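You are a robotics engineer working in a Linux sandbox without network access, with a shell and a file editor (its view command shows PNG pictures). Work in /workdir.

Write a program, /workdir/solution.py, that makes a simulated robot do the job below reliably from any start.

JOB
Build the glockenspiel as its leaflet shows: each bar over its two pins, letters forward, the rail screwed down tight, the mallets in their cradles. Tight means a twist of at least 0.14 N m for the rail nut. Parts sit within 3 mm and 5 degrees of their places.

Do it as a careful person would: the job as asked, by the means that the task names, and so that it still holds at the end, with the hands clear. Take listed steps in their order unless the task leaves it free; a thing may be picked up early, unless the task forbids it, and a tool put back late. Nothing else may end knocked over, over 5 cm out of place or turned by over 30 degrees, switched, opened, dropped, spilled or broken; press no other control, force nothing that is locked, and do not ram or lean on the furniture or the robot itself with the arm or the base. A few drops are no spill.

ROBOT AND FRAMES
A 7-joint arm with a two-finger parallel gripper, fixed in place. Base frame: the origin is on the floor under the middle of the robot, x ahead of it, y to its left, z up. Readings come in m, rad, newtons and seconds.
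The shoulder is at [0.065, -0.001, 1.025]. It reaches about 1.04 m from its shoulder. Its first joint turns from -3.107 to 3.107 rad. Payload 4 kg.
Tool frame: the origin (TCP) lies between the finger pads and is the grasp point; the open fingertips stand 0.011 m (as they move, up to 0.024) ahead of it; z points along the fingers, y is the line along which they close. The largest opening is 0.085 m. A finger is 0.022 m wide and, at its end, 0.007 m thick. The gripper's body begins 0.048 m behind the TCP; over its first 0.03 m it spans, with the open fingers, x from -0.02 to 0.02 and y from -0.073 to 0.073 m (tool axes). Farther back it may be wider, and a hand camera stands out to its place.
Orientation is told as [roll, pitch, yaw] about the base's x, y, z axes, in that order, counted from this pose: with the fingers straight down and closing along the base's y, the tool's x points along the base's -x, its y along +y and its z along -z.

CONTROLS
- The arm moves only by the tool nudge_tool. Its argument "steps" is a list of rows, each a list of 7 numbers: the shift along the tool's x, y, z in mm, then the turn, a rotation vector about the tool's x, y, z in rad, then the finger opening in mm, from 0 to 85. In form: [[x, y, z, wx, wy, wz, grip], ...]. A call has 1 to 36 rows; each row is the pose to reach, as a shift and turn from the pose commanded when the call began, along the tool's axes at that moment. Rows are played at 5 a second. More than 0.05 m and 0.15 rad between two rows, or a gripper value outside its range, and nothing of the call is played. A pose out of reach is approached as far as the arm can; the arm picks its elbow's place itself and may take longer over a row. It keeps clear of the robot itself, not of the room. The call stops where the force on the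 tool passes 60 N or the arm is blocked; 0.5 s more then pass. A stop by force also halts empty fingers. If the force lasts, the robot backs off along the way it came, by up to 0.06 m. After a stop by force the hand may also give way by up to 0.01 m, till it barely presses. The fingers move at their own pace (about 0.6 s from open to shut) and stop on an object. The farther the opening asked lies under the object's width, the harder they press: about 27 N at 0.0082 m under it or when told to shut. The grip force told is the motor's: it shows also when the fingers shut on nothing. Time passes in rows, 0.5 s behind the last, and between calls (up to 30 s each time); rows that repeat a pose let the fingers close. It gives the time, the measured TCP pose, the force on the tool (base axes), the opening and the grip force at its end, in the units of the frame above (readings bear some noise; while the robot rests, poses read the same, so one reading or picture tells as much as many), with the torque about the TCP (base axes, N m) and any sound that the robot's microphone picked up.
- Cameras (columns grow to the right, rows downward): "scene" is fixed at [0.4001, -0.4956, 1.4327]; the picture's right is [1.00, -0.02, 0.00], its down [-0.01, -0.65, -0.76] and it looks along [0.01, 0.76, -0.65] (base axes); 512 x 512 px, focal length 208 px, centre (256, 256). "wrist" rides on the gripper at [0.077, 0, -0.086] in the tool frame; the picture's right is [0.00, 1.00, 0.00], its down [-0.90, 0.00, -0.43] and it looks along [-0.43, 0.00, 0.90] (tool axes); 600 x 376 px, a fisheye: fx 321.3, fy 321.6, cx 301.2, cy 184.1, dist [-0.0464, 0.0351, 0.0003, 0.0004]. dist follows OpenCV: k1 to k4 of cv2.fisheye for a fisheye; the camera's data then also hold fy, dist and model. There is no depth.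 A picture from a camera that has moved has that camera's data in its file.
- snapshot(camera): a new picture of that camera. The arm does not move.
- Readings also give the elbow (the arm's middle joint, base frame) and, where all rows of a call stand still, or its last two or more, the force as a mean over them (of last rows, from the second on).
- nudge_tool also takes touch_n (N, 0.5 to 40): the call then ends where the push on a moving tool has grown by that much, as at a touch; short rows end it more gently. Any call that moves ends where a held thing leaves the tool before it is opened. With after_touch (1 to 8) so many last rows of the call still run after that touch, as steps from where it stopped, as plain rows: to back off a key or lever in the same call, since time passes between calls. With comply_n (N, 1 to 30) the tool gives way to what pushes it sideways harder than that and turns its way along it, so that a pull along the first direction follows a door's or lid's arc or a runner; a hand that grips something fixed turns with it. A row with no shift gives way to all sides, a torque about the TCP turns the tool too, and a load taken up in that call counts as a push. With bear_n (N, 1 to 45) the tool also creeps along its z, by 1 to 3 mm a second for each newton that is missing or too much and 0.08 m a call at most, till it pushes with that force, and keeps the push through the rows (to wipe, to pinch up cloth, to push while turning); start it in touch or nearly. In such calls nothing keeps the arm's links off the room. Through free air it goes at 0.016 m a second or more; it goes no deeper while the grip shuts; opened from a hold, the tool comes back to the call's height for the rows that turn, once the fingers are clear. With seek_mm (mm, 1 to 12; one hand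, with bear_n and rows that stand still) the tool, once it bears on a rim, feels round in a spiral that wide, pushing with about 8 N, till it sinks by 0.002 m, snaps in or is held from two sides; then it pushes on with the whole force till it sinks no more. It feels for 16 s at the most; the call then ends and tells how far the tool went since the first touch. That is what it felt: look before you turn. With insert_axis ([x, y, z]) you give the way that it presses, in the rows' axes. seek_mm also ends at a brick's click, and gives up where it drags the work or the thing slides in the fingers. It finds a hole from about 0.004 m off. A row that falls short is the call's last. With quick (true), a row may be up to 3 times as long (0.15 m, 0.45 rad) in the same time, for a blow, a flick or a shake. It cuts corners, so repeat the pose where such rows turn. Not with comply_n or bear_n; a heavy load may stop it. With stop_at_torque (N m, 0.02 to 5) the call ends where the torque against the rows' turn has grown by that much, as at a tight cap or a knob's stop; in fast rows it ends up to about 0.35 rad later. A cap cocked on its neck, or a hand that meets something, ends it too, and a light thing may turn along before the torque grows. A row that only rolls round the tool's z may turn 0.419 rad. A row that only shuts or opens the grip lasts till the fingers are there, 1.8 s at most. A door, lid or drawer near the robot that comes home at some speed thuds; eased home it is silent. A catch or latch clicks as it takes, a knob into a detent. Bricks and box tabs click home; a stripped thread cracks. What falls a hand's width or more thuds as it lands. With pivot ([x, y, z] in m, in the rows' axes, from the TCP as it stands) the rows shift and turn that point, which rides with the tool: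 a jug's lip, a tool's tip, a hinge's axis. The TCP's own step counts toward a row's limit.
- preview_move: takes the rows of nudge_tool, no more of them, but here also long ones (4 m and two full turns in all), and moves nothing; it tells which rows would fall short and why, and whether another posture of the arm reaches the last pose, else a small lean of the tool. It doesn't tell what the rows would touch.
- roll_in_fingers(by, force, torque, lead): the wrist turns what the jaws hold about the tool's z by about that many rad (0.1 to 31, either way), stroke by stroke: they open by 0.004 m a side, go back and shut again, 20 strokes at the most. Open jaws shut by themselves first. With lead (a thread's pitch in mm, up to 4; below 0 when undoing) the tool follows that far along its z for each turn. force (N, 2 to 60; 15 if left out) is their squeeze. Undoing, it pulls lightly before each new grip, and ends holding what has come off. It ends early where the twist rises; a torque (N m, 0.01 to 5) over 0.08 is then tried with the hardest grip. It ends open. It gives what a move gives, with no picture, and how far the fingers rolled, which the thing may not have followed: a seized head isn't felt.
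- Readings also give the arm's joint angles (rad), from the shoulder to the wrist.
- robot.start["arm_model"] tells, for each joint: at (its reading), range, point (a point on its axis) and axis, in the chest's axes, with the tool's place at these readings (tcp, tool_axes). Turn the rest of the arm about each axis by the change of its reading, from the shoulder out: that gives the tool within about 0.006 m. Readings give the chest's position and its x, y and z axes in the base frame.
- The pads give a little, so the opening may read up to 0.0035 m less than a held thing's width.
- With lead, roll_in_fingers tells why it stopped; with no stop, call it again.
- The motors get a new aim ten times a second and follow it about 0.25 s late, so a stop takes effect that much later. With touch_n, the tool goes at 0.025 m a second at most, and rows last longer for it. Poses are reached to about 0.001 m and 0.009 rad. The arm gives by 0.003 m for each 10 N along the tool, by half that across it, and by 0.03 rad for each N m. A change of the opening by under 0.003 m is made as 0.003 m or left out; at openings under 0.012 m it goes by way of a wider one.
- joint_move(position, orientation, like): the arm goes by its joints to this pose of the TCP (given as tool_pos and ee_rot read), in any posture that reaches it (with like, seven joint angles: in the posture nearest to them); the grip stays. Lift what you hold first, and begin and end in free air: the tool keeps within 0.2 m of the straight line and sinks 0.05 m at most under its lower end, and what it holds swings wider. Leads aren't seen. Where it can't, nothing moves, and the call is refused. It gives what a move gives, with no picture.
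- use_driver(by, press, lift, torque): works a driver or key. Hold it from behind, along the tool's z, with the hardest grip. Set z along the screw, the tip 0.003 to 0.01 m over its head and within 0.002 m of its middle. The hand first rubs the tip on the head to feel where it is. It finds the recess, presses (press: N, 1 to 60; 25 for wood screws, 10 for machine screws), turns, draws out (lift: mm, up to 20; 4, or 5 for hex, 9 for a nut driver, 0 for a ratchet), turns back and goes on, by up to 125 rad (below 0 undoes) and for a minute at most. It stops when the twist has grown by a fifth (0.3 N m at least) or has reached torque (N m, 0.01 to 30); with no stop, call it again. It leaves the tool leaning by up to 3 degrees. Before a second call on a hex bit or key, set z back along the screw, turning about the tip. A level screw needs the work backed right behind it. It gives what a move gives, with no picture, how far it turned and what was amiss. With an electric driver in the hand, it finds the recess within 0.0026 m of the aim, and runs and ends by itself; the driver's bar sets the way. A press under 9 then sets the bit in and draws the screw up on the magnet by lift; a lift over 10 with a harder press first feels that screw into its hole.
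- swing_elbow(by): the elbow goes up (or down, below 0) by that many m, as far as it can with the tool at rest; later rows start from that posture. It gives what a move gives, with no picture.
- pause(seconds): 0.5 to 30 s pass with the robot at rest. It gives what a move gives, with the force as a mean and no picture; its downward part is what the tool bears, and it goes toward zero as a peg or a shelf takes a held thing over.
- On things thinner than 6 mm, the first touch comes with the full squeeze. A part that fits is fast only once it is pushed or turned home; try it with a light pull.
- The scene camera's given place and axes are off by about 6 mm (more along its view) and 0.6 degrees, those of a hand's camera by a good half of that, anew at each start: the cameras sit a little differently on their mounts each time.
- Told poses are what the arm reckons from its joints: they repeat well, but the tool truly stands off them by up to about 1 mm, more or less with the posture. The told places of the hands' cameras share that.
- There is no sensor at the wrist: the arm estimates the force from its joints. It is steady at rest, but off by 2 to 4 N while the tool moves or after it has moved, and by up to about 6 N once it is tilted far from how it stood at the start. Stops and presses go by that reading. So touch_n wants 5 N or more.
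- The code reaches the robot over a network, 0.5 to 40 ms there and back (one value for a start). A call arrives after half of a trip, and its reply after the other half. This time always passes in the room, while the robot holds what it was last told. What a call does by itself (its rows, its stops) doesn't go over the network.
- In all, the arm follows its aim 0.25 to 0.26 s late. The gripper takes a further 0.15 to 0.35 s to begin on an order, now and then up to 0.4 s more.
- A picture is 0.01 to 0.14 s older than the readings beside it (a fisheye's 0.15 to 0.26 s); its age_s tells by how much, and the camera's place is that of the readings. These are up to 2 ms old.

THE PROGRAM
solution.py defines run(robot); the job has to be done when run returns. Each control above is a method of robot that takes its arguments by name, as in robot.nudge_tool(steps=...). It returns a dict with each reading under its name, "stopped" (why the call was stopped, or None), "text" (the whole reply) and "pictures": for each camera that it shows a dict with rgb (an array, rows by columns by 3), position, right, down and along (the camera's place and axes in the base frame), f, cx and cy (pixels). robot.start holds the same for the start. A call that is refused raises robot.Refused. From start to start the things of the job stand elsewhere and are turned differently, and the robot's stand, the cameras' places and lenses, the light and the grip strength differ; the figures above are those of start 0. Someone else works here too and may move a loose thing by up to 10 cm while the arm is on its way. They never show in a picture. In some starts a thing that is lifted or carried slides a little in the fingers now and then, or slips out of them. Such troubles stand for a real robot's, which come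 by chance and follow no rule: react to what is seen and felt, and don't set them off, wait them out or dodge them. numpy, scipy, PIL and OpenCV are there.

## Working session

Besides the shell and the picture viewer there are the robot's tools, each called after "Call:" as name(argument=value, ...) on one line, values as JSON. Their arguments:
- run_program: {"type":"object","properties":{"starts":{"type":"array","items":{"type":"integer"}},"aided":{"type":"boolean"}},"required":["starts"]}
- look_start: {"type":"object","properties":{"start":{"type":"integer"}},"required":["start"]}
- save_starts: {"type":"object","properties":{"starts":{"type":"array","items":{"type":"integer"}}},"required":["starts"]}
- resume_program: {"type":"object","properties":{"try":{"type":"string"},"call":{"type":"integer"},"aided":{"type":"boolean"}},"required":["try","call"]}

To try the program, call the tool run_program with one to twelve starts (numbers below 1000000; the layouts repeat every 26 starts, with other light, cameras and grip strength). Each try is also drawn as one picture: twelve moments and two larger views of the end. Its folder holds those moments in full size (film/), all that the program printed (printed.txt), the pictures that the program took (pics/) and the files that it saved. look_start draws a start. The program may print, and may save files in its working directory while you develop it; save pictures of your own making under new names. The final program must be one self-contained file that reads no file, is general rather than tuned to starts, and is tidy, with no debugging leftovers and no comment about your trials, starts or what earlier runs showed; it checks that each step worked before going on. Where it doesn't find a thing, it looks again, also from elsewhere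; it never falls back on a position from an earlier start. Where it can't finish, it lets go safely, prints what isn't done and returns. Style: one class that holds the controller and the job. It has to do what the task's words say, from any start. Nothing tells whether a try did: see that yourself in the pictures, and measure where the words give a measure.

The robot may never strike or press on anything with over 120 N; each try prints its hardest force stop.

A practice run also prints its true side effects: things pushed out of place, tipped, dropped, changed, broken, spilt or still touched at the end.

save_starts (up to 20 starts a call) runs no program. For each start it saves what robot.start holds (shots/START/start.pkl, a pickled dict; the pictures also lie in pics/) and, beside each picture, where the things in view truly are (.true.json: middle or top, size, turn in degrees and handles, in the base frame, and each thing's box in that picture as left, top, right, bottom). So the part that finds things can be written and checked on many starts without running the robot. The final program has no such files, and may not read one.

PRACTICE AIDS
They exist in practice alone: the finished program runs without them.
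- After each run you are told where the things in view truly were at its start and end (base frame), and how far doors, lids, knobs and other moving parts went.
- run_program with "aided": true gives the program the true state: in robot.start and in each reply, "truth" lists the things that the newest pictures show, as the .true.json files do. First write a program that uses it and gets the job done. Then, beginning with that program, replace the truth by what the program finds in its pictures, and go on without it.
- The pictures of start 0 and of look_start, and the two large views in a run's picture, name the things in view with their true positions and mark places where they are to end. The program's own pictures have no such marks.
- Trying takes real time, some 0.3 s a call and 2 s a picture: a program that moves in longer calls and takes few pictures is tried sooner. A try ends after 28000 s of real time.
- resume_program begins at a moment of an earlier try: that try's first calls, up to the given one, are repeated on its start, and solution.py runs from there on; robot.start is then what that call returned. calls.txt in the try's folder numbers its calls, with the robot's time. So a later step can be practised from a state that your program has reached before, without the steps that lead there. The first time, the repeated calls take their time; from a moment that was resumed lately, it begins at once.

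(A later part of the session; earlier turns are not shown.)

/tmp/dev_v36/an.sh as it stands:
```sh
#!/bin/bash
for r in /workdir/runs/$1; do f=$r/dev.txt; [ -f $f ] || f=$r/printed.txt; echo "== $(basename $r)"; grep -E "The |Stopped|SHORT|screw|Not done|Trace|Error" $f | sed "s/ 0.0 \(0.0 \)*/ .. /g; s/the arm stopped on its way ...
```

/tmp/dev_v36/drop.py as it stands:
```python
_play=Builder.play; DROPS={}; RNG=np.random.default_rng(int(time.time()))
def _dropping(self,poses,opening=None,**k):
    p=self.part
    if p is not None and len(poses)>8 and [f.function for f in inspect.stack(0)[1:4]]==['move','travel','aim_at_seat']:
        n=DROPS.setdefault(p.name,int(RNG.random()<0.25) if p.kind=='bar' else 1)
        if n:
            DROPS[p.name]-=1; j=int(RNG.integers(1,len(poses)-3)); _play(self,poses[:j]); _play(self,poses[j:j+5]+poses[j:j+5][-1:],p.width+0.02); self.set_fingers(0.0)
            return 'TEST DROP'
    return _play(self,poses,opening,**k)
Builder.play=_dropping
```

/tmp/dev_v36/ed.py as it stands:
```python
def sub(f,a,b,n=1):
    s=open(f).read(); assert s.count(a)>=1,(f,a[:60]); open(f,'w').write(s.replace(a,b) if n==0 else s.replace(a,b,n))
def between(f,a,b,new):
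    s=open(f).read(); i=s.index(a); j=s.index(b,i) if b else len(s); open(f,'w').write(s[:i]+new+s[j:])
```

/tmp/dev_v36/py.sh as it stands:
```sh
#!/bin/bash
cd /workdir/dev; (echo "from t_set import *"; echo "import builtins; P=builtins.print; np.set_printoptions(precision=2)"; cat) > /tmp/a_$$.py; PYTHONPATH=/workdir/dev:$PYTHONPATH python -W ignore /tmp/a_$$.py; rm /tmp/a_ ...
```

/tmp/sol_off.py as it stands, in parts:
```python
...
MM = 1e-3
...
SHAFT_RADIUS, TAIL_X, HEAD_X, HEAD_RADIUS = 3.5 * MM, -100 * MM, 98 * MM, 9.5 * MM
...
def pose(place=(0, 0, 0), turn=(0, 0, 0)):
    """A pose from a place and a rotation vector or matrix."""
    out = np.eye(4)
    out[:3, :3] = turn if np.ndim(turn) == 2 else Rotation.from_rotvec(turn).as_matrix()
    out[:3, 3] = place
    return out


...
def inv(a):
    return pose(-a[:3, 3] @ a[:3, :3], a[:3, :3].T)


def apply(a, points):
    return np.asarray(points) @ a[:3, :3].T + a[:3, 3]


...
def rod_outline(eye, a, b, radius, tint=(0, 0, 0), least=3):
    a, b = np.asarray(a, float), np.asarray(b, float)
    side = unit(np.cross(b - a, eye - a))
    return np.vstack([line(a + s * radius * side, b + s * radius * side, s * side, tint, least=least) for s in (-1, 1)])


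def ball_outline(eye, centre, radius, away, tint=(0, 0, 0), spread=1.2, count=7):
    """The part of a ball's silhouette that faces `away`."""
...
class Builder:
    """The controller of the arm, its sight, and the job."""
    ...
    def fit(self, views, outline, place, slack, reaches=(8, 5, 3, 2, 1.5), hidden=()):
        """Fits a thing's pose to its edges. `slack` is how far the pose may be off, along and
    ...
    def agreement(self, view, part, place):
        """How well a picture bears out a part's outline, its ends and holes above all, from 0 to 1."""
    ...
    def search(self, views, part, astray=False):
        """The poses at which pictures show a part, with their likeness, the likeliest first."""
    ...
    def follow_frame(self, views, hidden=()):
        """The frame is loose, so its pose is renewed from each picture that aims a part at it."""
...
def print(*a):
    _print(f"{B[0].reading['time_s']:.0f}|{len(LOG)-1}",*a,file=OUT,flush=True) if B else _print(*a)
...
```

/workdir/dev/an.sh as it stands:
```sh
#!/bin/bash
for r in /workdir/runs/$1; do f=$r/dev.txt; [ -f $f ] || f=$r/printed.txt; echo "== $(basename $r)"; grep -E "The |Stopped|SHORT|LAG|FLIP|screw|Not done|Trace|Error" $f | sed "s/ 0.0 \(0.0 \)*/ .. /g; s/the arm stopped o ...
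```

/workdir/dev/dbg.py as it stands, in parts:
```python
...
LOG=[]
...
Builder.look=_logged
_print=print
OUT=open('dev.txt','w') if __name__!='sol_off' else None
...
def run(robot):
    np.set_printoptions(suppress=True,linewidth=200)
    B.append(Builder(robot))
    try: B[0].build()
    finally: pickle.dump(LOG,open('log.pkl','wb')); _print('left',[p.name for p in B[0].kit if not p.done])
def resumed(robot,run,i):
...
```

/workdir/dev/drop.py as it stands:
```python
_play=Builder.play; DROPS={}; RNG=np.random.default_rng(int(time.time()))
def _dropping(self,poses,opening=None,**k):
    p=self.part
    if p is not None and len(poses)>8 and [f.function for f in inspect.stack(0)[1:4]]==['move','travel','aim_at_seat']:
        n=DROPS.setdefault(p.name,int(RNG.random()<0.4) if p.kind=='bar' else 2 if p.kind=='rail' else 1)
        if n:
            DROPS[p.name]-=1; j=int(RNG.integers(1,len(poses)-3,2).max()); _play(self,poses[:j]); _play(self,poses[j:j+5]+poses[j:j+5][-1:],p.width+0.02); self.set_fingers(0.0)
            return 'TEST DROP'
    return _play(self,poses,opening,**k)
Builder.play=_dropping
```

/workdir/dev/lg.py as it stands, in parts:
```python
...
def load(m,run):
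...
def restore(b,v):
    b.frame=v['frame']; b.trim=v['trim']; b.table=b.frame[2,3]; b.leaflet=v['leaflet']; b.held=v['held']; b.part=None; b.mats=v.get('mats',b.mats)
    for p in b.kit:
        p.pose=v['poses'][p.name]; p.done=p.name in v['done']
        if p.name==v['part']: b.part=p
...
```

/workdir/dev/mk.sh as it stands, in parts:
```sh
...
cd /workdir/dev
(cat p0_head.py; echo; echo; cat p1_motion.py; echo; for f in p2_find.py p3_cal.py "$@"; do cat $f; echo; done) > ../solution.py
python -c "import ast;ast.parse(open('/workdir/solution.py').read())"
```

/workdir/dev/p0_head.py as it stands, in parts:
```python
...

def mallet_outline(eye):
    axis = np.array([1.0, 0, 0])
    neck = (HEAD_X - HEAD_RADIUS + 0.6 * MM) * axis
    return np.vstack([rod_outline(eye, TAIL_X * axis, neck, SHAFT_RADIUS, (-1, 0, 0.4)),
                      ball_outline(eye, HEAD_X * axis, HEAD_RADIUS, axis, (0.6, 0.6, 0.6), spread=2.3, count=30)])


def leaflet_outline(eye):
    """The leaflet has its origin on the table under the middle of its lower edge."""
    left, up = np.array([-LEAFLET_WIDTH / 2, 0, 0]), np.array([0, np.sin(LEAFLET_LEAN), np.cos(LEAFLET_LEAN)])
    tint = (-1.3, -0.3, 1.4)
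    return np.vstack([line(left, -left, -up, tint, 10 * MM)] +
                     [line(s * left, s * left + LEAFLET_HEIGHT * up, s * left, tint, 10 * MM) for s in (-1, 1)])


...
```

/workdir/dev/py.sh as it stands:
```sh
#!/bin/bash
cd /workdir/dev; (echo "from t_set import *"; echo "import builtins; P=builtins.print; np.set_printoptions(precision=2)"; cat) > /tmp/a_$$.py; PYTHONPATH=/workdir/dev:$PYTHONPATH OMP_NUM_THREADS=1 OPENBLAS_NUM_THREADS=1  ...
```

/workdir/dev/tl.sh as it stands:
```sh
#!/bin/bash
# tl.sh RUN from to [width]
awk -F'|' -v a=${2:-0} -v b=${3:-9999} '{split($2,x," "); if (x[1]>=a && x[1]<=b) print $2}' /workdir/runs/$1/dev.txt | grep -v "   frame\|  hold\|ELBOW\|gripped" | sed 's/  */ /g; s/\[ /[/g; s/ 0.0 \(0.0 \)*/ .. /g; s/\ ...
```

```bash
cd /workdir/dev; cat > t_shaft.txt <<'E'
m.print=lambda *a:None
def mk(tint):
    def o(eye):
        axis = np.array([1.0, 0, 0]); neck = (HEAD_X - HEAD_RADIUS + 0.6 * MM) * axis
        return np.vstack([rod_outline(eye, TAIL_X * axis, neck, SHAFT_RADIUS, tint), ball_outline(eye, HEAD_X * axis, HEAD_RADIUS, axis, (0.6, 0.6, 0.6), spread=2.3, count=30)])
    return o
TS=((-1,0,0.4),(0,0,0),(0.5,0,-1),(0,0,-1.3),(0.8,0,-1.8)); R={t:[] for t in TS}; A={t:[] for t in TS}; H={t:[] for t in TS}
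for run in sorted(os.path.basename(r) for r in glob.glob('/workdir/runs/05[12]_*')+glob.glob('/workdir/runs/041_*')):
    I=[int(l.split('|')[1].split()[0]) for l in open(f'/workdir/runs/{run}/dev.txt') if 'sits front mallet' in l]
    if not I: continue
    b,L=load(m,run)
    for i in (I[0],I[-1]):
      for k in (11,12):
        V=L[i-2:i+1]; restore(b,V[-1]); p=b.kit[k]
        seat=b.follow_frame(V)@p.seat
        for tint in TS:
            pl,s=b.fit(V,mk(tint),seat,(4,2,2,0,15,20),(6,4,3,2,1.5))
            e=(apply(pl,[[-0.076,0,0],[0.098,0,0]])-apply(seat,[[-0.076,0,0],[0.098,0,0]]))@b.frame[:3,:3]*1e3
            R[tint].append(np.r_[s,e[0,1:],e[1]])
    for l in open(f'/workdir/runs/{run}/dev.txt'):
        if 'mallet seen' in l:
            i=int(l.split('|')[1].split()[0]); v=L[i]; restore(b,v); p=b.kit[11+('front' in l)]
            for tint in TS:
                p.outline=mk(tint); pl=b.fit([v],p.outline,p.pose,(4,4,0,0,0,40),(10,7,5,3,2,1.5))[0]; A[tint].append(b.agreement(v,p,pl))
    for v in L:
        if v['tags'][0]=='aim_at_seat' and 'mallet' in v['part']:
            restore(b,v); p=b.part; h=b.held.copy()
            for tint in TS:
                p.outline=mk(tint); pl=b.fit([v],p.outline,v['tool']@h,(6,1,2,0,80,20),(3,2,1.5))[0]; H[tint].append(b.agreement(v,p,pl))
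for t in TS:
    r=np.array(R[t]); P(t,'share',np.sort(r[:,0])[[0,3,len(r)//2]],'rms',np.sqrt((r[:,1:]**2).mean(0)),'max',np.abs(r[:,1:]).max(0),'approach',np.sort(A[t])[[0,2,len(A[t])//2]],'hold',np.sort(H[t])[[0,3,len(H[t])//2]])
E
./py.sh < t_shaft.txt
```

```text
(-1, 0, 0.4) share [0.36 0.44 0.78] rms [0.67 2.15 0.85 0.48 1.72] max [2.8  6.47 2.48 1.78 7.62] approach [0.53 0.67 0.92] hold [0.2  0.84 0.96]
(0, 0, 0) share [0.56 0.62 0.85] rms [0.57 2.24 0.72 0.43 1.21] max [2.1  4.7  1.43 1.05 4.76] approach [0.27 0.65 0.93] hold [0.24 0.89 0.99]
(0.5, 0, -1) share [0.45 0.48 0.73] rms [0.56 1.68 0.64 0.39 0.67] max [1.89 4.16 1.37 1.05 1.83] approach [0.6  0.66 0.81] hold [0.2  0.82 0.93]
(0, 0, -1.3) share [0.49 0.55 0.82] rms [0.59 2.17 0.67 0.41 1.02] max [2.1  4.66 1.35 1.05 3.09] approach [0.31 0.37 0.91] hold [0.22 0.86 0.98]
(0.8, 0, -1.8) share [0.37 0.5  0.82] rms [0.59 2.04 0.65 0.4  0.88] max [2.02 4.79 1.34 1.05 2.71] approach [0.3  0.43 0.87] hold [0.22 0.84 0.97]
```

```bash
cd /workdir/dev; cat > t_shaft2.txt <<'E'
m.print=lambda *a:None
def mk(*tints):
    def o(eye):
        axis = np.array([1.0, 0, 0]); neck = (HEAD_X - HEAD_RADIUS + 0.6 * MM) * axis
        return np.vstack([rod_outline(eye, TAIL_X * axis, neck, SHAFT_RADIUS, t)[k::len(tints)] for k,t in enumerate(tints)]+[ball_outline(eye, HEAD_X * axis, HEAD_RADIUS, axis, (0.6, 0.6, 0.6), spread=2.3, count=30)])
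    return o
TS=(((0,0,0),),((0.5,0,-1),),((0.5,0,-1),(-1,0,0.4)),((0.5,0,-1),(0,0,0))); R={t:[] for t in TS}; W={t:[] for t in TS}
for run in sorted(os.path.basename(r) for r in glob.glob('/workdir/runs/05[12]_*')+glob.glob('/workdir/runs/041_*')):
    I=[int(l.split('|')[1].split()[0]) for l in open(f'/workdir/runs/{run}/dev.txt') if 'sits front mallet' in l]
    if not I: continue
    b,L=load(m,run)
    for i in (I[0],I[-1]):
      for k in (11,12):
        V=L[i-2:i+1]; restore(b,V[-1]); p=b.kit[k]
        seat=b.follow_frame(V)@p.seat
        for tint in TS:
          for dy,dz in ((0,0),(6,-9),(-6,-9),(12,9),(-12,9)):
            h=pose((0.08,0,0)); s0=seat@h@pose(turn=(0,dz/156,-dy/156))@inv(h)
            pl,s=b.fit(V,mk(*tint),s0,(4,2,2,0,15,20),(6,4,3,2,1.5))
            E=[[-0.064,0,0],[0.064,0,0]]; e=(apply(pl,E)-apply(s0,E))*1e3
            (W if dy else R)[tint].append((s,np.linalg.norm(e[:,:2],axis=1).max(),np.abs(e[:,2]).max()))
for t in TS:
    r=np.array(R[t]); w=np.array(W[t]); P(t,'right: share',np.sort(r[:,0])[[0,2,5]],'beside',np.sort(r[:,1])[-3:],'above',np.sort(r[:,2])[-3:]); P('     wrong accepted',len(w),[(th,int(((w[:,0]>th)&(w[:,1]<2.6)&(w[:,2]<6.5)).sum())) for th in (0.3,0.35,0.4,0.45,0.5)])
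E
./py.sh < t_shaft2.txt
```

```text
((0, 0, 0),) right: share [0.56 0.61 0.65] beside [1.58 1.69 2.18] above [4.41 4.42 4.47]
     wrong accepted 272 [(0.3, 169), (0.35, 168), (0.4, 168), (0.45, 151), (0.5, 112)]
((0.5, 0, -1),) right: share [0.45 0.47 0.61] beside [1.4  1.6  1.91] above [2.77 2.94 4.  ]
     wrong accepted 272 [(0.3, 29), (0.35, 6), (0.4, 3), (0.45, 3), (0.5, 3)]
((0.5, 0, -1), (-1, 0, 0.4)) right: share [0.52 0.58 0.61] beside [1.36 1.65 1.93] above [3.11 3.3  4.47]
     wrong accepted 272 [(0.3, 31), (0.35, 6), (0.4, 4), (0.45, 4), (0.5, 4)]
((0.5, 0, -1), (0, 0, 0)) right: share [0.49 0.59 0.64] beside [1.48 1.64 2.02] above [3.29 3.52 4.48]
     wrong accepted 272 [(0.3, 154), (0.35, 136), (0.4, 86), (0.45, 37), (0.5, 10)]
```

```bash
cd /workdir/dev; python - <<'E'
from ed import *
between('p0_head.py','def mallet_outline(eye):','def leaflet_outline','''def mallet_outline(eye):
    """By the light, the shaft is brighter or just paler than what lies under it; its points take turns to try both."""
    axis = np.array([1.0, 0, 0])
    shaft = rod_outline(eye, TAIL_X * axis, (HEAD_X - HEAD_RADIUS + 0.6 * MM) * axis, SHAFT_RADIUS, (-1, 0, 0.4))
    shaft[::2, 9:] = (0.5, 0, -1)
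    return np.vstack([shaft, ball_outline(eye, HEAD_X * axis, HEAD_RADIUS, axis, (0.6, 0.6, 0.6), spread=2.3, count=30)])


''')
sub('dbg.py','_print=print','''PLAYS=[]
_p0=Builder.play
def _p1(self,poses,opening=None,**k):
    a=self.aim; why=_p0(self,poses,opening,**k); r=self.reading
    PLAYS.append(dict(t=r['time_s'],start=a,goal=poses[-1],tool=self.tool,F=r['ft_force'],T=r['ft_torque'],w=r['width'],why=why,j=r['joint angles'],k=k,view=len(LOG)-1,text=r['text'] if why else ''))
    return why
Builder.play=_p1
_print=print''')
sub('dbg.py',"pickle.dump(LOG,open('log.pkl','wb'));","pickle.dump(LOG,open('log.pkl','wb')); pickle.dump(PLAYS,open('plays.pkl','wb'));")
E
./mk.sh p4_job.py dbg.py; R='052_start6[24]' ./py.sh < t_stock.txt;  ./py.sh <<'E'
m.print=lambda *a:None
A=[]
for run in sorted(os.path.basename(r) for r in glob.glob('/workdir/runs/05[12]_*')+glob.glob('/workdir/runs/041_*')):
    b,L=load(m,run)
    for l in open(f'/workdir/runs/{run}/dev.txt'):
        if 'mallet seen' in l:
            i=int(l.split('|')[1].split()[0]); v=L[i]; restore(b,v); p=b.kit[11+('front' in l)]
            pl=b.fit([v],p.outline,p.pose,(4,4,0,0,0,40),(10,7,5,3,2,1.5))[0]; A.append(b.agreement(v,p,pl))
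P(np.sort(A))
E
```

```text
052_start62 10 135 None min (np.float64(0.7), 'front mallet') 
052_start64 10 152 None min (np.float64(0.65), 'right nut') 
[0.65 0.69 0.76 0.77 0.77 0.77 0.79 0.8  0.8  0.81 0.82 0.82 0.82 0.82 0.84 0.85 0.86 0.87 0.87 0.89 0.9  0.9  0.9  0.9  0.91 0.91 0.91 0.91 0.92 0.92 0.93 0.93 0.94 0.94 0.94 0.96 0.96]
```

```bash
cd /workdir/dev; ./mk.sh p4_job.py dbg.py drop.py
```

```text
(no output)
```

Call:
run_program(starts=[60,50,53,65,66,67], aided=true)

```text
start 60: the program ran to its end; ended at 1492 s after 926 calls; force stops 0; side effects: none; picture: runs/053_start60/film.png
truly, at the start (base frame, m): glockenspiel frame middle [0.655, 0.303, 0.756], turned -49.0 degrees; tone bar middle [0.381, 0.425, 0.742], turned -45.0 degrees; tone bar middle [0.835, -0.029, 0.742], turned -45.0 degrees; tone bar middle [0.725, 0.081, 0.742], turned -45.0 degrees; tone bar middle [0.308, 0.498, 0.742], turned -45.0 degrees; tone bar middle [0.762, 0.044, 0.742], turned -45.0 degrees; tone bar middle [0.418, 0.388, 0.742], turned -45.0 degrees; tone bar middle [0.798, 0.008, 0.742], turned -45.0 degrees; tone bar middle [0.344, 0.462, 0.742], turned -45.0 degrees; keeper rail middle [0.491, 0.171, 0.729], turned -47.0 degrees; mallet middle [0.493, 0.568, 0.744], turned -45.0 degrees; mallet middle [0.91, 0.151, 0.744], turned -45.0 degrees; rail nut middle [0.267, 0.511, 0.731], turned -71.0 degrees; c six piano key middle [0.157, 0.676, 0.794], turned to -0.0 degrees (shut 0.0, open 3.0); b five piano key middle [0.135, 0.684, 0.794], turned to -0.0 degrees (shut 0.0, open 3.0); a five piano key middle [0.118, 0.702, 0.794], turned to -0.0 degrees (shut 0.0, open 3.0)
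truly, at the end (base frame, m): glockenspiel frame middle [0.655, 0.304, 0.756], turned -49.0 degrees; tone bar middle [0.603, 0.403, 0.759], turned -49.0 degrees; tone bar middle [0.625, 0.382, 0.759], turned -49.0 degrees; tone bar middle [0.648, 0.359, 0.759], turned -49.0 degrees; tone bar middle [0.669, 0.337, 0.759], turned -49.0 degrees; tone bar middle [0.691, 0.314, 0.759], turned -49.0 degrees; tone bar middle [0.712, 0.293, 0.759], turned -49.0 degrees; tone bar middle [0.734, 0.271, 0.759], turned -49.0 degrees; tone bar middle [0.755, 0.248, 0.759], turned -49.0 degrees; keeper rail middle [0.705, 0.348, 0.772], turned -49.0 degrees; mallet middle [0.493, 0.568, 0.744], turned -45.0 degrees; mallet middle [0.91, 0.151, 0.744], turned -45.0 degrees; rail nut middle [0.611, 0.459, 0.782], turned 33.0 degrees; rail nut middle [0.894, -0.051, 0.735], turned 166.0 degrees; patch lead middle [0.899, -0.178, 0.728]; patch lead middle [0.959, -0.118, 0.728]
truly, parts that move: c six piano key turns from 0 (shut) to 3 (open) degrees: -0 at the start, -0 to -0 on the way, -0 at the end; b five piano key turns from 0 (shut) to 3 (open) degrees: -0 at the start, -0 to -0 on the way, -0 at the end; a five piano key turns from 0 (shut) to 3 (open) degrees: -0 at the start, -0 to -0 on the way, -0 at the end; a sharp five piano key turns from 0 (shut) to 3 (open) degrees: -0 at the start, -0 to -0 on the way, -0 at the end
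left ['right nut', 'rear mallet', 'front mallet']

start 50: the program ran to its end; ended at 2078 s after 1246 calls; force stops 0; side effects: none; picture: runs/053_start50/film.png
truly, at the start (base frame, m): glockenspiel frame middle [0.591, 0.456, 0.756], turned -48.0 degrees; tone bar middle [0.291, 0.537, 0.742], turned -44.0 degrees; tone bar middle [0.803, 0.112, 0.742], turned -44.0 degrees; tone bar middle [0.69, 0.22, 0.742], turned -44.0 degrees; tone bar middle [0.216, 0.61, 0.742], turned -44.0 degrees; tone bar middle [0.727, 0.184, 0.742], turned -44.0 degrees; tone bar middle [0.329, 0.501, 0.742], turned -44.0 degrees; tone bar middle [0.765, 0.148, 0.742], turned -44.0 degrees; tone bar middle [0.254, 0.573, 0.742], turned -44.0 degrees; keeper rail middle [0.472, 0.305, 0.729], turned -51.0 degrees; mallet middle [0.4, 0.683, 0.744], turned -44.0 degrees; mallet middle [0.874, 0.294, 0.744], turned -44.0 degrees; rail nut middle [0.449, 0.368, 0.731], turned -1.0 degrees; rail nut middle [0.591, 0.139, 0.731], turned 59.0 degrees
truly, at the end (base frame, m): glockenspiel frame middle [0.582, 0.443, 0.756], turned -47.0 degrees; tone bar middle [0.526, 0.54, 0.759], turned -47.0 degrees; tone bar middle [0.55, 0.519, 0.759], turned -47.0 degrees; tone bar middle [0.573, 0.498, 0.759], turned -47.0 degrees; tone bar middle [0.594, 0.476, 0.759], turned -47.0 degrees; tone bar middle [0.617, 0.455, 0.759], turned -47.0 degrees; tone bar middle [0.639, 0.433, 0.759], turned -47.0 degrees; tone bar middle [0.661, 0.412, 0.759], turned -47.0 degrees; tone bar middle [0.683, 0.39, 0.759], turned -48.0 degrees; keeper rail middle [0.631, 0.489, 0.772], turned -47.0 degrees; mallet middle [0.517, 0.378, 0.751], turned -47.0 degrees; mallet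 middle [0.537, 0.395, 0.751], turned -47.0 degrees; rail nut middle [0.531, 0.595, 0.782], turned 136.0 degrees; rail nut middle [0.731, 0.382, 0.782], turned 81.0 degrees; parts rest middle [0.314, 0.599, 0.738], turned -44.0 degrees; glockenspiel leaflet middle [0.73, 0.639, 0.858], turned -45.0 degrees
truly, parts that move: c six piano key turns from 0 (shut) to 3 (open) degrees: -0 at the start, -0 to -0 on the way, -0 at the end; a sharp five piano key turns from 0 (shut) to 3 (open) degrees: -0 at the start, -0 to -0 on the way, -0 at the end; b five piano key turns from 0 (shut) to 3 (open) degrees: -0 at the start, -0 to -0 on the way, -0 at the end
left []

start 53: the program ran to its end; ended at 2005 s after 1144 calls; force stops 0; side effects: none; picture: runs/053_start53/film.png
truly, at the start (base frame, m): glockenspiel frame middle [0.561, 0.367, 0.756], turned -46.0 degrees; tone bar middle [0.317, 0.499, 0.742], turned -45.0 degrees; tone bar middle [0.767, 0.063, 0.742], turned -46.0 degrees; tone bar middle [0.659, 0.176, 0.742], turned -46.0 degrees; tone bar middle [0.243, 0.572, 0.742], turned -45.0 degrees; tone bar middle [0.695, 0.138, 0.742], turned -46.0 degrees; tone bar middle [0.354, 0.462, 0.742], turned -45.0 degrees; tone bar middle [0.731, 0.1, 0.742], turned -46.0 degrees; tone bar middle [0.28, 0.535, 0.742], turned -45.0 degrees; keeper rail middle [0.451, 0.254, 0.729], turned -45.0 degrees; mallet middle [0.427, 0.643, 0.744], turned -45.0 degrees; mallet middle [0.846, 0.241, 0.744], turned -46.0 degrees; rail nut middle [0.341, 0.308, 0.731], turned -34.0 degrees; rail nut middle [0.501, 0.235, 0.731], turned -133.0 degrees; parts rest middle [0.34, 0.56, 0.738], turned -45.0 degrees; c six piano key middle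 [0.086, 0.747, 0.794], turned to -0.0 degrees (shut 0.0, open 3.0)
truly, at the end (base frame, m): glockenspiel frame middle [0.561, 0.367, 0.756], turned -47.0 degrees; tone bar middle [0.505, 0.463, 0.759], turned -46.0 degrees; tone bar middle [0.529, 0.442, 0.759], turned -47.0 degrees; tone bar middle [0.552, 0.422, 0.759], turned -47.0 degrees; tone bar middle [0.574, 0.399, 0.759], turned -47.0 degrees; tone bar middle [0.597, 0.379, 0.759], turned -47.0 degrees; tone bar middle [0.62, 0.358, 0.759], turned -47.0 degrees; tone bar middle [0.642, 0.336, 0.759], turned -47.0 degrees; tone bar middle [0.664, 0.314, 0.759], turned -47.0 degrees; keeper rail middle [0.61, 0.413, 0.772], turned -47.0 degrees; mallet middle [0.517, 0.319, 0.751], turned -46.0 degrees; mallet middle [0.498, 0.301, 0.751], turned -47.0 degrees; rail nut middle [0.51, 0.519, 0.782], turned -63.0 degrees; rail nut middle [0.711, 0.307, 0.782], turned -134.0 degrees; parts rest middle [0.757, 0.161, 0.738], turned -46.0 degrees; parts rest middle [0.341, 0.56, 0.738], turned -44.0 degrees
truly, parts that move: c six piano key turns from 0 (shut) to 3 (open) degrees: -0 at the start, -0 to -0 on the way, -0 at the end; a sharp five piano key turns from 0 (shut) to 3 (open) degrees: -0 at the start, -0 to -0 on the way, -0 at the end; b five piano key turns from 0 (shut) to 3 (open) degrees: -0 at the start, -0 to -0 on the way, -0 at the end
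left []

start 65: the program ran to its end; ended at 2186 s after 1215 calls; force stops 0; side effects: none; picture: runs/053_start65/film.png
truly, at the start (base frame, m): glockenspiel frame middle [0.581, 0.23, 0.756], turned -48.0 degrees; tone bar middle [0.31, 0.354, 0.742], turned -45.0 degrees; tone bar middle [0.778, -0.122, 0.742], turned -37.0 degrees; tone bar middle [0.653, -0.029, 0.742], turned -37.0 degrees; tone bar middle [0.237, 0.428, 0.742], turned -45.0 degrees; tone bar middle [0.694, -0.06, 0.742], turned -37.0 degrees; tone bar middle [0.347, 0.317, 0.742], turned -45.0 degrees; tone bar middle [0.736, -0.091, 0.742], turned -37.0 degrees; tone bar middle [0.274, 0.391, 0.742], turned -45.0 degrees; keeper rail middle [0.434, 0.084, 0.729], turned -50.0 degrees; mallet middle [0.422, 0.498, 0.744], turned -45.0 degrees; mallet middle [0.826, 0.067, 0.744], turned -37.0 degrees; rail nut middle [0.465, 0.549, 0.731], turned -92.0 degrees; parts rest middle [0.334, 0.415, 0.738], turned -45.0 degrees; c six piano key middle [0.086, 0.605, 0.794], turned to -0.0 degrees (shut 0.0, open 3.0); glockenspiel leaflet middle [0.746, 0.397, 0.858], turned -46.0 degrees
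truly, at the end (base frame, m): glockenspiel frame middle [0.581, 0.231, 0.756], turned -48.0 degrees; tone bar middle [0.528, 0.329, 0.759], turned -48.0 degrees; tone bar middle [0.551, 0.308, 0.759], turned -49.0 degrees; tone bar middle [0.573, 0.286, 0.759], turned -48.0 degrees; tone bar middle [0.595, 0.264, 0.759], turned -48.0 degrees; tone bar middle [0.616, 0.241, 0.759], turned -48.0 degrees; tone bar middle [0.638, 0.22, 0.759], turned -48.0 degrees; tone bar middle [0.66, 0.198, 0.759], turned -48.0 degrees; tone bar middle [0.681, 0.175, 0.759], turned -49.0 degrees; keeper rail middle [0.631, 0.275, 0.772], turned -49.0 degrees; mallet middle [0.515, 0.167, 0.751], turned -48.0 degrees; mallet middle [0.534, 0.184, 0.751], turned -48.0 degrees; rail nut middle [0.534, 0.384, 0.782], turned -125.0 degrees; rail nut middle [0.728, 0.166, 0.782], turned 49.0 degrees; glockenspiel leaflet middle [0.746, 0.397, 0.858], turned -46.0 degrees; parts rest middle [0.751, -0.027, 0.738], turned -37.0 degrees
truly, parts that move: c six piano key turns from 0 (shut) to 3 (open) degrees: -0 at the start, -0 to -0 on the way, -0 at the end; g sharp five piano key turns from 0 (shut) to 3 (open) degrees: -0 at the start, -0 to -0 on the way, -0 at the end; f sharp five piano key turns from 0 (shut) to 3 (open) degrees: -0 at the start, -0 to -0 on the way, -0 at the end; a sharp five piano key turns from 0 (shut) to 3 (open) degrees: -0 at the start, -0 to -0 on the way, -0 at the end; b five piano key turns from 0 (shut) to 3 (open) degrees: -0 at the start, -0 to -0 on the way, -0 at the end; d sharp five piano key turns from 0 (shut) to 3 (open) degrees: -0 at the start, -0 to -0 on the way, -0 at the end; a sharp four piano key turns from 0 (shut) to 3 (open) degrees: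 -0 at the start, -0 to -0 on the way, -0 at the end; a five piano key turns from 0 (shut) to 3 (open) degrees: -0 at the start, -0 to -0 on the way, -0 at the end
left []

start 66: the program ran to its end; ended at 2153 s after 1073 calls; force stops 0; side effects: none; picture: runs/053_start66/film.png
truly, at the start (base frame, m): glockenspiel frame middle [0.482, 0.36, 0.756], turned -46.0 degrees; tone bar middle [0.25, 0.497, 0.742], turned -43.0 degrees; tone bar middle [0.711, 0.039, 0.742], turned -42.0 degrees; tone bar middle [0.595, 0.143, 0.742], turned -42.0 degrees; tone bar middle [0.173, 0.567, 0.742], turned -43.0 degrees; tone bar middle [0.634, 0.108, 0.742], turned -42.0 degrees; tone bar middle [0.288, 0.461, 0.742], turned -43.0 degrees; tone bar middle [0.673, 0.074, 0.742], turned -42.0 degrees; tone bar middle [0.212, 0.532, 0.742], turned -43.0 degrees; keeper rail middle [0.387, 0.248, 0.729], turned -41.0 degrees; mallet middle [0.356, 0.644, 0.744], turned -43.0 degrees; mallet middle [0.776, 0.223, 0.744], turned -42.0 degrees; rail nut middle [0.369, 0.525, 0.736], turned 1.0 degrees; rail nut middle [0.497, 0.076, 0.731], turned -43.0 degrees; parts rest middle [0.693, 0.136, 0.738], turned -42.0 degrees; patch lead middle [0.757, -0.108, 0.728]
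truly, at the end (base frame, m): glockenspiel frame middle [0.483, 0.365, 0.756], turned -48.0 degrees; tone bar middle [0.429, 0.463, 0.759], turned -47.0 degrees; tone bar middle [0.452, 0.441, 0.759], turned -48.0 degrees; tone bar middle [0.474, 0.42, 0.759], turned -48.0 degrees; tone bar middle [0.496, 0.397, 0.759], turned -48.0 degrees; tone bar middle [0.519, 0.376, 0.759], turned -48.0 degrees; tone bar middle [0.541, 0.355, 0.759], turned -48.0 degrees; tone bar middle [0.562, 0.332, 0.759], turned -48.0 degrees; tone bar middle [0.584, 0.31, 0.759], turned -48.0 degrees; keeper rail middle [0.432, 0.319, 0.76], turned -48.0 degrees; mallet middle [0.356, 0.644, 0.744], turned -43.0 degrees; mallet middle [0.776, 0.223, 0.744], turned -42.0 degrees; rail nut middle [0.485, 0.316, 0.747], turned -67.0 degrees; rail nut middle [0.497, 0.076, 0.731], turned -43.0 degrees; glockenspiel leaflet middle [0.707, 0.524, 0.858], turned -47.0 degrees; parts rest middle [0.693, 0.136, 0.738], turned -42.0 degrees
truly, parts that move: c six piano key turns from 0 (shut) to 3 (open) degrees: -0 at the start, -0 to -0 on the way, -0 at the end; b five piano key turns from 0 (shut) to 3 (open) degrees: -0 at the start, -0 to -0 on the way, -0 at the end; a sharp five piano key turns from 0 (shut) to 3 (open) degrees: -0 at the start, -0 to -0 on the way, -0 at the end
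left ['left nut', 'right nut', 'rear mallet', 'front mallet']

start 67: the program ran to its end; ended at 1841 s after 1120 calls; force stops 0; side effects: none; picture: runs/053_start67/film.png
truly, at the start (base frame, m): glockenspiel frame middle [0.6, 0.336, 0.756], turned -44.0 degrees; tone bar middle [0.364, 0.466, 0.742], turned -43.0 degrees; tone bar middle [0.827, -0.005, 0.742], turned -45.0 degrees; tone bar middle [0.716, 0.105, 0.742], turned -45.0 degrees; tone bar middle [0.288, 0.537, 0.742], turned -43.0 degrees; tone bar middle [0.753, 0.068, 0.742], turned -45.0 degrees; tone bar middle [0.402, 0.43, 0.742], turned -43.0 degrees; tone bar middle [0.79, 0.031, 0.742], turned -45.0 degrees; tone bar middle [0.326, 0.502, 0.742], turned -43.0 degrees; keeper rail middle [0.468, 0.19, 0.729], turned -45.0 degrees; mallet middle [0.471, 0.613, 0.744], turned -43.0 degrees; mallet middle [0.901, 0.175, 0.744], turned -45.0 degrees; rail nut middle [0.188, 0.462, 0.731], turned 110.0 degrees; rail nut middle [0.791, 0.188, 0.736], turned -31.0 degrees; parts rest middle [0.386, 0.528, 0.738], turned -43.0 degrees
truly, at the end (base frame, m): glockenspiel frame middle [0.6, 0.336, 0.756], turned -44.0 degrees; tone bar middle [0.54, 0.431, 0.759], turned -45.0 degrees; tone bar middle [0.565, 0.41, 0.759], turned -44.0 degrees; tone bar middle [0.589, 0.391, 0.759], turned -44.0 degrees; tone bar middle [0.611, 0.37, 0.759], turned -44.0 degrees; tone bar middle [0.634, 0.35, 0.759], turned -44.0 degrees; tone bar middle [0.658, 0.328, 0.759], turned -44.0 degrees; tone bar middle [0.682, 0.309, 0.759], turned -44.0 degrees; tone bar middle [0.704, 0.288, 0.759], turned -44.0 degrees; keeper rail middle [0.647, 0.384, 0.772], turned -45.0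 degrees; mallet middle [0.538, 0.268, 0.751], turned -44.0 degrees; mallet middle [0.556, 0.287, 0.751], turned -44.0 degrees; rail nut middle [0.542, 0.487, 0.782], turned 116.0 degrees; rail nut middle [0.751, 0.283, 0.782], turned -175.0 degrees; parts rest middle [0.387, 0.528, 0.738], turned -43.0 degrees; glockenspiel leaflet middle [0.8, 0.51, 0.858], turned -45.0 degrees
truly, parts that move: c six piano key turns from 0 (shut) to 3 (open) degrees: -0 at the start, -0 to -0 on the way, -0 at the end
left []
```

```bash
cd /workdir/dev; ./an.sh '053_*' 100 | grep -v "TEST DROP"
```

```text
== 053_start50
234|43 The teal bar: there was no room for the fingers.
503|89 LAG [0.0095 0.0161] [ 0.64  1.02 -0.09  1.04  0.09  1.07  0.01]
505|89 SHORT [0.0095 0.0161] [ 0.64  1.02 -0.09  1.04  0.09  1.07  0.01] 0.638 []
506|89 The rail: there was no room for the fingers.
508|89 LAG [0.0088 0.0132] [ 0.64  0.98 -0.1   1.    0.09  1.16  0.01]
509|89 SHORT [0.009  0.0132] [ 0.64  0.98 -0.1   1.    0.09  1.16  0.01] 0.648 []
662|120 The left nut: it slides over the thread this way up.
1092|140 The left nut: the stroke ended early: stopped in row 4: the held thing left the tool
1140|144    screw 1.6 1.0 -0.4S 0.0S -0.4S 1.2
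1185|154 The right nut: it is not where it was.
1581|177 LAG [0.008  0.0123] [ 0.53  1.07 -0.1   0.97  0.34  0.68 -0.51]
1583|177 SHORT [0.0079 0.0117] [ 0.53  1.07 -0.1   0.97  0.34  0.68 -0.51] 0.651 []
1583|177 The right nut: the stroke ended early: fell short.
1586|177 LAG [0.0074 0.0131] [ 0.53  1.04 -0.12  0.95  0.33  0.74 -0.49]
1588|177 SHORT [0.0074 0.0131] [ 0.53  1.04 -0.12  0.95  0.33  0.74 -0.49] 0.655 []
1624|181    screw 1.6 0.5 0.4S 0.8S
1768|204 LAG [0.0112 0.004 ] [ 1.42  0.97  0.59  1.7   0.25  0.32 -1.42]
1769|204 SHORT [0.0112 0.004 ] [ 1.42  0.97  0.59  1.7   0.25  0.32 -1.42] 0.493 []
1769|204 The front mallet: there was no room for the fingers.
1812|214 LAG [0.0111 0.0042] [ 1.37  0.95  0.51  1.7   0.44  0.34 -1.58]
1814|214 SHORT [0.0111 0.0042] [ 1.37  0.95  0.51  1.7   0.44  0.34 -1.58] 0.493 []
1814|214 The front mallet: there was no room for the fingers.
1842|218 LAG [0.0096 0.006 ] [ 1.44  0.98  0.63  1.7   0.16  0.32 -1.35]
1843|218 SHORT [0.0096 0.0045] [ 1.44  0.98  0.63  1.7   0.16  0.32 -1.35] 0.495 []
1843|218 The front mallet: there was no room for the fingers.
1886|228 LAG [0.0099 0.0075] [ 1.4   0.96  0.56  1.7   0.33  0.33 -1.5 ]
1887|228 SHORT [0.01   0.0068] [ 1.4   0.96  0.56  1.7   0.33  0.33 -1.5 ] 0.495 []
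1887|228 The front mallet: there was no room for the fingers.
1914|232 LAG [0.0071 0.0059] [ 0.67  0.82 -0.12  1.67  0.29  0.36 -0.3 ]
1916|232 SHORT [0.0071 0.0059] [ 0.67  0.82 -0.12  1.67  0.29  0.36 -0.3 ] 0.498 []
1916|232 The front mallet: there was no room for the fingers.
1944|236 LAG [0.0081 0.0032] [ 0.65  0.72 -0.2   1.65  0.34  0.51 -0.37]
1945|236 SHORT [0.0082 0.0032] [ 0.65  0.72 -0.2   1.65  0.34  0.51 -0.37] 0.503 []
1970|240 LAG [0.0079 0.    ] [ 0.61  0.97 -0.29  1.31  0.3   0.9  -0.28]
1971|240 SHORT [0.0078 0.    ] [ 0.61  0.97 -0.29  1.31  0.3   0.91 -0.28] 0.587 []
1971|240 The front mallet: there was no room for the fingers.
2003|244 LAG [0.0128 0.0209] [ 0.03  1.14 -0.9   1.33  0.64  0.9   0.94]
2005|244 SHORT [0.0126 0.0204] [ 0.03  1.14 -0.9   1.33  0.64  0.9   0.94] 0.577 []
2005|244 The front mallet: there was no room for the fingers.
2007|244 LAG [0.0122 0.0205] [ 0.02  1.06 -0.93  1.3   0.59  1.    0.95]
2008|244 SHORT [0.0122 0.0201] [ 0.02  1.06 -0.93  1.3   0.59  1.    0.95] 0.585 []
2078|260 The glockenspiel is built.
== 053_start53
308|53 The green bar: stopped in row 17: the held thing left the tool
339|60 The green bar: the fingers did not close on it.
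1000|124    screw 2.2 7.0 .. 1.5 1.5 0.7S
1102|137 The right nut: there was no room for the fingers.
1147|147 The right nut: it slides over the thread this way up.
1225|157 The right nut: stopped in row 33: the held thing left the tool
1286|170 The right nut: it does not sit in its place.
1366|180 The right nut: there was no room for the fingers.
1448|190 The right nut: stopped in row 6: the held thing left the tool
1829|203    screw 1.8 7.2 .. -0.3S 1.0 1.5 0.3S
2005|235 The glockenspiel is built.
== 053_start60
178|48 The orange bar: the fingers did not close on it.
648|127 The left nut: it slides over the thread this way up.
1076|147    screw 1.8 7.2 .. 0.0S 1.2 1.2 -0.8S
1153|160 The right nut: there was no room for the fingers.
1488|252 Stopped: the right nut could not be fitted.
1492|252 Not done: right nut, rear mallet, front mallet.
== 053_start65
80|17 The red bar: stopped in row 11: the held thing left the tool
121|23 The red bar: there was no room for the fingers.
404|71 The green bar: there was no room for the fingers.
840|138 The blue bar: it is not where it was.
1433|185    screw 2.2 7.4 .. 1.6 1.6 1.6 1.6
1531|204 The right nut: it slides over the thread this way up.
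1969|224    screw 2.2 7.4 .. 0.4 1.0 1.0 1.6
2065|244 The front mallet: it is not where it was.
2186|270 The glockenspiel is built.
== 053_start66
145|29 The orange bar: the fingers did not close on it.
185|40 The orange bar: it is not where it was.
347|65 The orange bar: stopped in row 29: the held thing left the tool
577|103 The purple bar: stopped in row 16: the held thing left the tool
700|120 The purple bar: stopped in row 10: the held thing left the tool
936|164 The rail: it is not where it was.
987|175 The rail: the fingers did not close on it.
1041|186 The rail: the fingers met something on their way down.
1142|208 The rail: it is not where it was.
1194|219 LAG [0.0074 0.0068] [ 0.58  1.09 -0.68  1.07  0.65  1.18  1.15]
1196|219 SHORT [0.0073 0.0068] [ 0.58  1.09 -0.68  1.07  0.65  1.18  1.15] 0.63 []
1196|219 The rail: the fingers did not close on it.
1199|219 LAG [0.0074 0.0049] [ 0.59  1.05 -0.69  1.04  0.63  1.24  1.17]
1201|219 SHORT [0.0075 0.006 ] [ 0.59  1.05 -0.69  1.04  0.63  1.24  1.17] 0.637 []
1284|235 The rail: it does not sit in its place.
1470|258 The left nut: there was no room for the fingers.
2150|350 Stopped: the left nut could not be fitted.
2153|350 Not done: left nut, right nut, rear mallet, front mallet.
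== 053_start67
124|26 The red bar: it slipped out of the fingers.
175|35 The yellow bar: stopped in row 14: the held thing left the tool
295|56 The teal bar: there was no room for the fingers.
378|72 The blue bar: stopped in row 5: the held thing left the tool
1079|137    screw 2.2 7.4 .. 0.8 0.9 1.2 1.2
1148|152 The right nut: the frame is not where it was.
1201|162 The right nut: it slides over the thread this way up.
1667|182    screw 1.6 6.9 .. 0.8S 1.3 1.3
1734|194 The rear mallet: stopped in row 4: the held thing left the tool
1841|214 The glockenspiel is built.
```

```bash
cd /workdir/dev; ./tl.sh 053_start66 145 262 140 | cut -c1-140
```

```text
145 sits red bar 3 [-1.17 0.78 -1.99] [0.63 0.47 0.3 ] 0.66
145 sits orange bar 3 [-0.67 0.47 -0.78] [2.16 0.35 -0.46] 0.72
145 sits yellow bar 3 [-0.15 0.45 -0.35] [0.43 0. 0.12] 0.76
145 sits green bar 3 [-0.37 -0.21 -0.01] [0.91 -0.08 0.05] 0.91
145 sits teal bar 3 [0.36 -0.51 -0.32] [0.19 -0.1 0.23] 0.74
145 sits blue bar 3 [0.53 -0.56 -0.34] [-0.33 -0.06 0.59] 0.78
145 sits purple bar 3 [-1.22 -0.43 -0.48] [-0.16 -0.22 -0.02] 0.81
145 sits pink bar 3 [-0.99 -1.11 -1.26] [-1.12 0 0.25] 0.92
146 rail seen put [15 -144 4. ] [0 0 -175] 0.95 tool [-63 -152 58] [-179 0.23 -175] 0.031000000000000003
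146 The rail: TEST DROP.
149 rail examined [13 -136 4. ] [0. 0 -175] [0.19 0.94 0.94] 
152 rail examined [13 -136 4. ] [0 0. -175] [0.96] 
153 rail seen put [13 -136 4. ] [0 0. -175] 1.0 tool [-64 -142 58] [-179 0.11 -175] 0.031000000000000003
153 The rail: TEST DROP.
157 rail examined [1.6 51 42] [4.69 -0.27 -179] [0.05 0.75 0.75] 
160 rail examined [1.77 52 42] [4.31 -0.35 -179 ] [0.76] 
163 sits rail 3 [-1.35 1.17 -0.24] [0.38 -0.46 0.7 ] 0.57
164 rail seen put [-0.37 72 46] [0.44 -0.43 -0.83] 0.43 tool [76 69 100] [-179 -0.29 0.87] 0.031000000000000003
164 The rail: it is not where it was.
168 sits rail 3 [0.27 1.12 -0.68] [0.63 -0.2 0.71] 0.57
171 rail examined [1.35 52 43] [-18 0.04 -179] [0. 0.9 0.89] 
174 sits rail 3 [-0.67 0.9 -1.63] [-0.3 -0.5 0.73] 0.58
175 rail seen put [-1.15 71 45] [-0.32 -0.49 0.64] 0.61 tool [-78 67 98] [-179 0.4 -179 ] 0.031000000000000003
175 The rail: the fingers did not close on it.
179 sits rail 3 [-1.71 0.99 -2.41] [1.09 -0.98 0.76] 0.34
182 rail examined [1.1 50 43] [0.53 1.24 -178] [0.37 0.88 0.87] 
185 sits rail 3 [0.88 1.93 -2.23] [-0.42 0.39 1.2 ] 0.49
186 rail seen put [0.17 69 44] [-0.46 0.44 1.67] 0.62 tool [79 71 97] [179 0.4 1.29] 0.031000000000000003
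186 The rail: the fingers met something on their way down.
190 sits rail 3 [-1.23 1.39 -1.71] [-0.91 -0.74 0.76] 0.62
193 rail examined [1.61 53 43] [-20 0.17 -179] [0.28 0.91 0.92] 
196 sits rail 3 [-2.18 1.2 -2.64] [-0.3 -1.33 0.84] 0.53
197 rail seen put [0.42 72 44] [-0.35 -1.37 2.07] 0.72 tool [-80 67 96] [-179 1.49 -179 ] 0.031000000000000003
197 The rail: the fingers met something on their way down.
201 sits rail 3 [-0.25 1.59 -1.26] [0.11 -0.52 0.65] 0.52
204 rail examined [1.61 53 44] [-21 0. -179] [0. 0.93 0.92] 
207 sits rail 3 [0.03 1.7 -1.15] [0.75 -0.44 0.6 ] 0.56
208 rail seen put [0.91 73 45] [0.75 -0.36 -0.64] 0.39 tool [91 70 100] [-179 -0.52 0.59] 0.031000000000000003
208 The rail: it is not where it was.
212 sits rail 3 [0.39 1.57 -1.74] [0.23 -0.08 0.49] 0.59
215 rail examined [1.34 53 44] [-21 0.24 -179] [0.06 0.9 0.9 ] 
218 sits rail 3 [-0.79 1.57 -1.76] [-0.07 -0.5 0.59] 0.64
219 rail seen put [0.2 73 45] [-0.1 -0.47 2.26] 0.62 tool [-92 68 98] [-180 0.69 -179] 0.031000000000000003
219 LAG [0.0074 0.0068] [0.58 1.09 -0.68 1.07 0.65 1.18 1.15]
219 SHORT [0.0073 0.0068] [0.58 1.09 -0.68 1.07 0.65 1.18 1.15] 0.63 []
219 The rail: the fingers did not close on it.
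219 LAG [0.0074 0.0049] [0.59 1.05 -0.69 1.04 0.63 1.24 1.17]
219 SHORT [0.0075 0.006 ] [0.59 1.05 -0.69 1.04 0.63 1.24 1.17] 0.637 []
223 sits rail 3 [1.11 1.66 -0.95] [-0.22 -0.73 -0.45] 0.38
226 rail examined [1.28 53 43 ] [-0.26 1.25 -179] [0.1 0.83 0.83] 
229 sits rail 3 [-1.22 1.42 -1.71] [-1.23 -1.97 -0.58] 0.36
230 rail seen put [0.66 53 43] [-0.26 1.25 -179] 0.91 tool [93 55 99] [-179 -1.2 0.91] 0.031000000000000003
232 rail t 1265 tool [93 67 81] [179 0.69 -0.45] F [3.0, -0.2, -1.0] T [0.05, 0.45, -0.04] w 0.0181 35 []
232 sink -0.1 [-0.28 -0.64 0.56] [-0.26 -0.07 -0.26] 
235 sits rail 3 [2.22 -0.4 -1.62] [-2.36 0.15 -0.28] 0.85
235 The rail: it does not sit in its place.
239 rail examined [-0.63 -67 47 ] [-2.91 -0.24 179] [0.8] 
240 rail seen put [-0.46 -67 47] [-2.91 -0.23 179] 0.92 tool [-63 -68 101] [176 -0.11 179] 0.031000000000000003
242 rail t 1333 tool [-62 67 81] [180 0.92 179] F [2.3, -1.4, 2.0] T [0.34, 0.31, -0.01] w 0.0181 35 []
242 sink -0.4 [-0.51 0.06 0.18] [0.03 0.1 -0.11] 
245 sits rail 3 [0.18 1.13 -6.01] [0.52 -0.07 0.05] 0.55
248 left nut examined [195 -23 11 ] [0 0. -132] [0.97] 
249 left nut seen put [195 -23 11 ] [0. 0 -132] 1.0 tool [195 -23 63] [180 -0.11 -90] 0.035
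249 The left nut: TEST DROP.
252 left nut examined [-223 184 6. ] [0. 0 -132] [0. 0.84] 
258 left nut examined [-38 31 23 ] [0 0 -109] [0.73 0.73 0.72] EDGE
258 slides []
258 The left nut: there was no room for the fingers.
262 left nut examined [-37 31 23 ] [0 0 -107] [0.76] EDGE
262 slides []
262 The left nut: there was no room for the fingers.
```

```bash
cd /workdir/dev; python - <<'E'
import glob,re,numpy as np,collections
D=collections.defaultdict(list)
for f in sorted(glob.glob('/workdir/runs/04[1-9]*/dev.txt')+glob.glob('/workdir/runs/05*/dev.txt')):
    for l in open(f):
        if '   sits' in l:
            t=l.split('sits ')[1]; kind=re.search('bar|rail|nut|mallet',t).group(); x=np.array(re.findall(r'-?\d+\.?\d*(?:e-?\d+)?',t),float)
            D[kind+str(int(x[0]))].append((x[-1],np.hypot(x[1],x[2]),x[3],f.split('/')[3][:3]+'_'+f.split('start')[1][:2],l.split('|')[1].split()[0]))
for k,v in D.items():
    v.sort(); s=np.array([a[0] for a in v]); print(k,len(v),np.percentile(s,[5,10,25,50]).round(2))
    if k!='mallet3': print('   ',' '.join(f'{a[0]:.2f}/{a[1]:.1f}/{a[2]:.0f}/{a[3]}:{a[4]}' for a in [a for a in v if a[3]!='053_66'][:14]))
    g=[a for a in v if a[0]>0.7]; print('    good: beside',np.sort([a[1] for a in g])[-5:].round(1),'z',np.sort([a[2] for a in g])[[0,1,2,-3,-2,-1]].round(1))
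E
```

```text
bar1 316 [0.93 0.94 0.95 0.96]
    0.88/1.6/-1/050_53:58 0.90/0.4/0/052_62:55 0.90/0.8/1/051_56:77 0.91/0.8/-0/049_49:40 0.91/0.9/-0/053_65:153 0.91/1.1/-0/052_57:53 0.92/0.2/0/046_48:93 0.92/0.4/-0/051_54:40 0.92/0.4/0/041_41:32 0.92/0.5/1/041_43:50 0.92/0.8/-1/049_49:44 0.92/0.9/1/050_45:58 0.92/1.5/-1/041_19:55 0.93/0.3/0/051_78:51
    good: beside [1.2 1.4 1.5 1.5 1.6] z [-0.9 -0.7 -0.6  2.   2.1  2.4]
bar3 329 [0.72 0.79 0.83 0.89]
    0.22/0.9/2/050_50:107 0.43/0.3/2/053_65:50 0.55/0.9/1/052_60:71 0.60/0.4/1/052_60:71 0.62/1.6/0/052_60:71 0.63/0.6/-2/051_56:80 0.63/0.7/0/049_49:53 0.64/0.6/1/052_60:71 0.70/0.7/1/041_43:53 0.71/0.7/1/041_43:53 0.71/0.8/-0/046_49:124 0.71/1.0/1/052_60:71 0.72/0.5/-1/052_60:71 0.72/0.5/1/052_60:71
    good: beside [1.2 1.2 1.3 1.5 1.5] z [-1.3 -1.  -1.   1.6  1.7  1.9]
rail3 51 [0.44 0.52 0.6  0.85]
    0.52/4.5/3/050_50:148 0.75/1.2/0/052_62:72 0.77/0.3/1/052_59:61 0.79/0.3/1/051_55:57 0.81/1.5/1/051_78:64 0.83/1.5/2/041_41:57 0.84/0.1/1/041_42:57 0.84/0.4/-0/052_60:83 0.84/0.6/-1/052_61:80 0.84/0.7/0/051_56:86 0.85/0.2/-0/050_50:182 0.85/0.5/1/041_52:77 0.85/0.6/0/053_60:106 0.85/1.2/1/051_58:57
    good: beside [1.2 1.2 1.5 1.5 2.3] z [-1.6 -0.7 -0.4  1.2  1.7  2.2]
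nut1 22 [0.72 0.75 0.81 0.86]
    0.67/0.4/6/041_52:107 0.72/0.9/8/041_42:74 0.75/0.5/8/041_43:76 0.78/0.7/8/041_41:74 0.79/1.6/7/041_19:96 0.80/1.4/10/041_44:76 0.83/0.4/1/047_63:48 0.83/0.5/6/046_63:126 0.84/1.3/7/044_19:3 0.84/2.1/8/042_19:2 0.86/0.2/6/046_49:172 0.86/0.5/4/046_48:170 0.86/1.7/7/041_52:97 0.87/0.3/6/046_46:140
    good: beside [1.4 1.4 1.6 1.7 2.1] z [1.2 4.3 4.8 8.3 8.5 9.6]
nut3 149 [0.68 0.73 0.77 0.82]
    0.28/1.0/-4/053_53:170 0.30/1.5/-3/053_53:174 0.60/0.3/0/041_42:77 0.62/0.2/0/051_56:117 0.66/0.3/0/050_45:186 0.67/1.1/-0/050_45:132 0.68/0.2/0/052_59:85 0.68/0.6/-1/053_67:140 0.69/0.5/-1/050_45:156 0.69/1.0/-0/053_67:166 0.70/0.6/5/052_60:92 0.71/0.3/6/049_46:87 0.72/0.1/-0/051_58:81 0.72/0.5/-0/052_60:95
    good: beside [0.8 0.8 0.8 0.9 0.9] z [-1.2 -1.1 -1.   6.7  6.7  7.3]
mallet3 124 [0.39 0.45 0.62 0.76]
    good: beside [1.3 1.3 1.4 1.6 4.7] z [-2.4 -2.  -1.7  2.7  3.   3. ]
```

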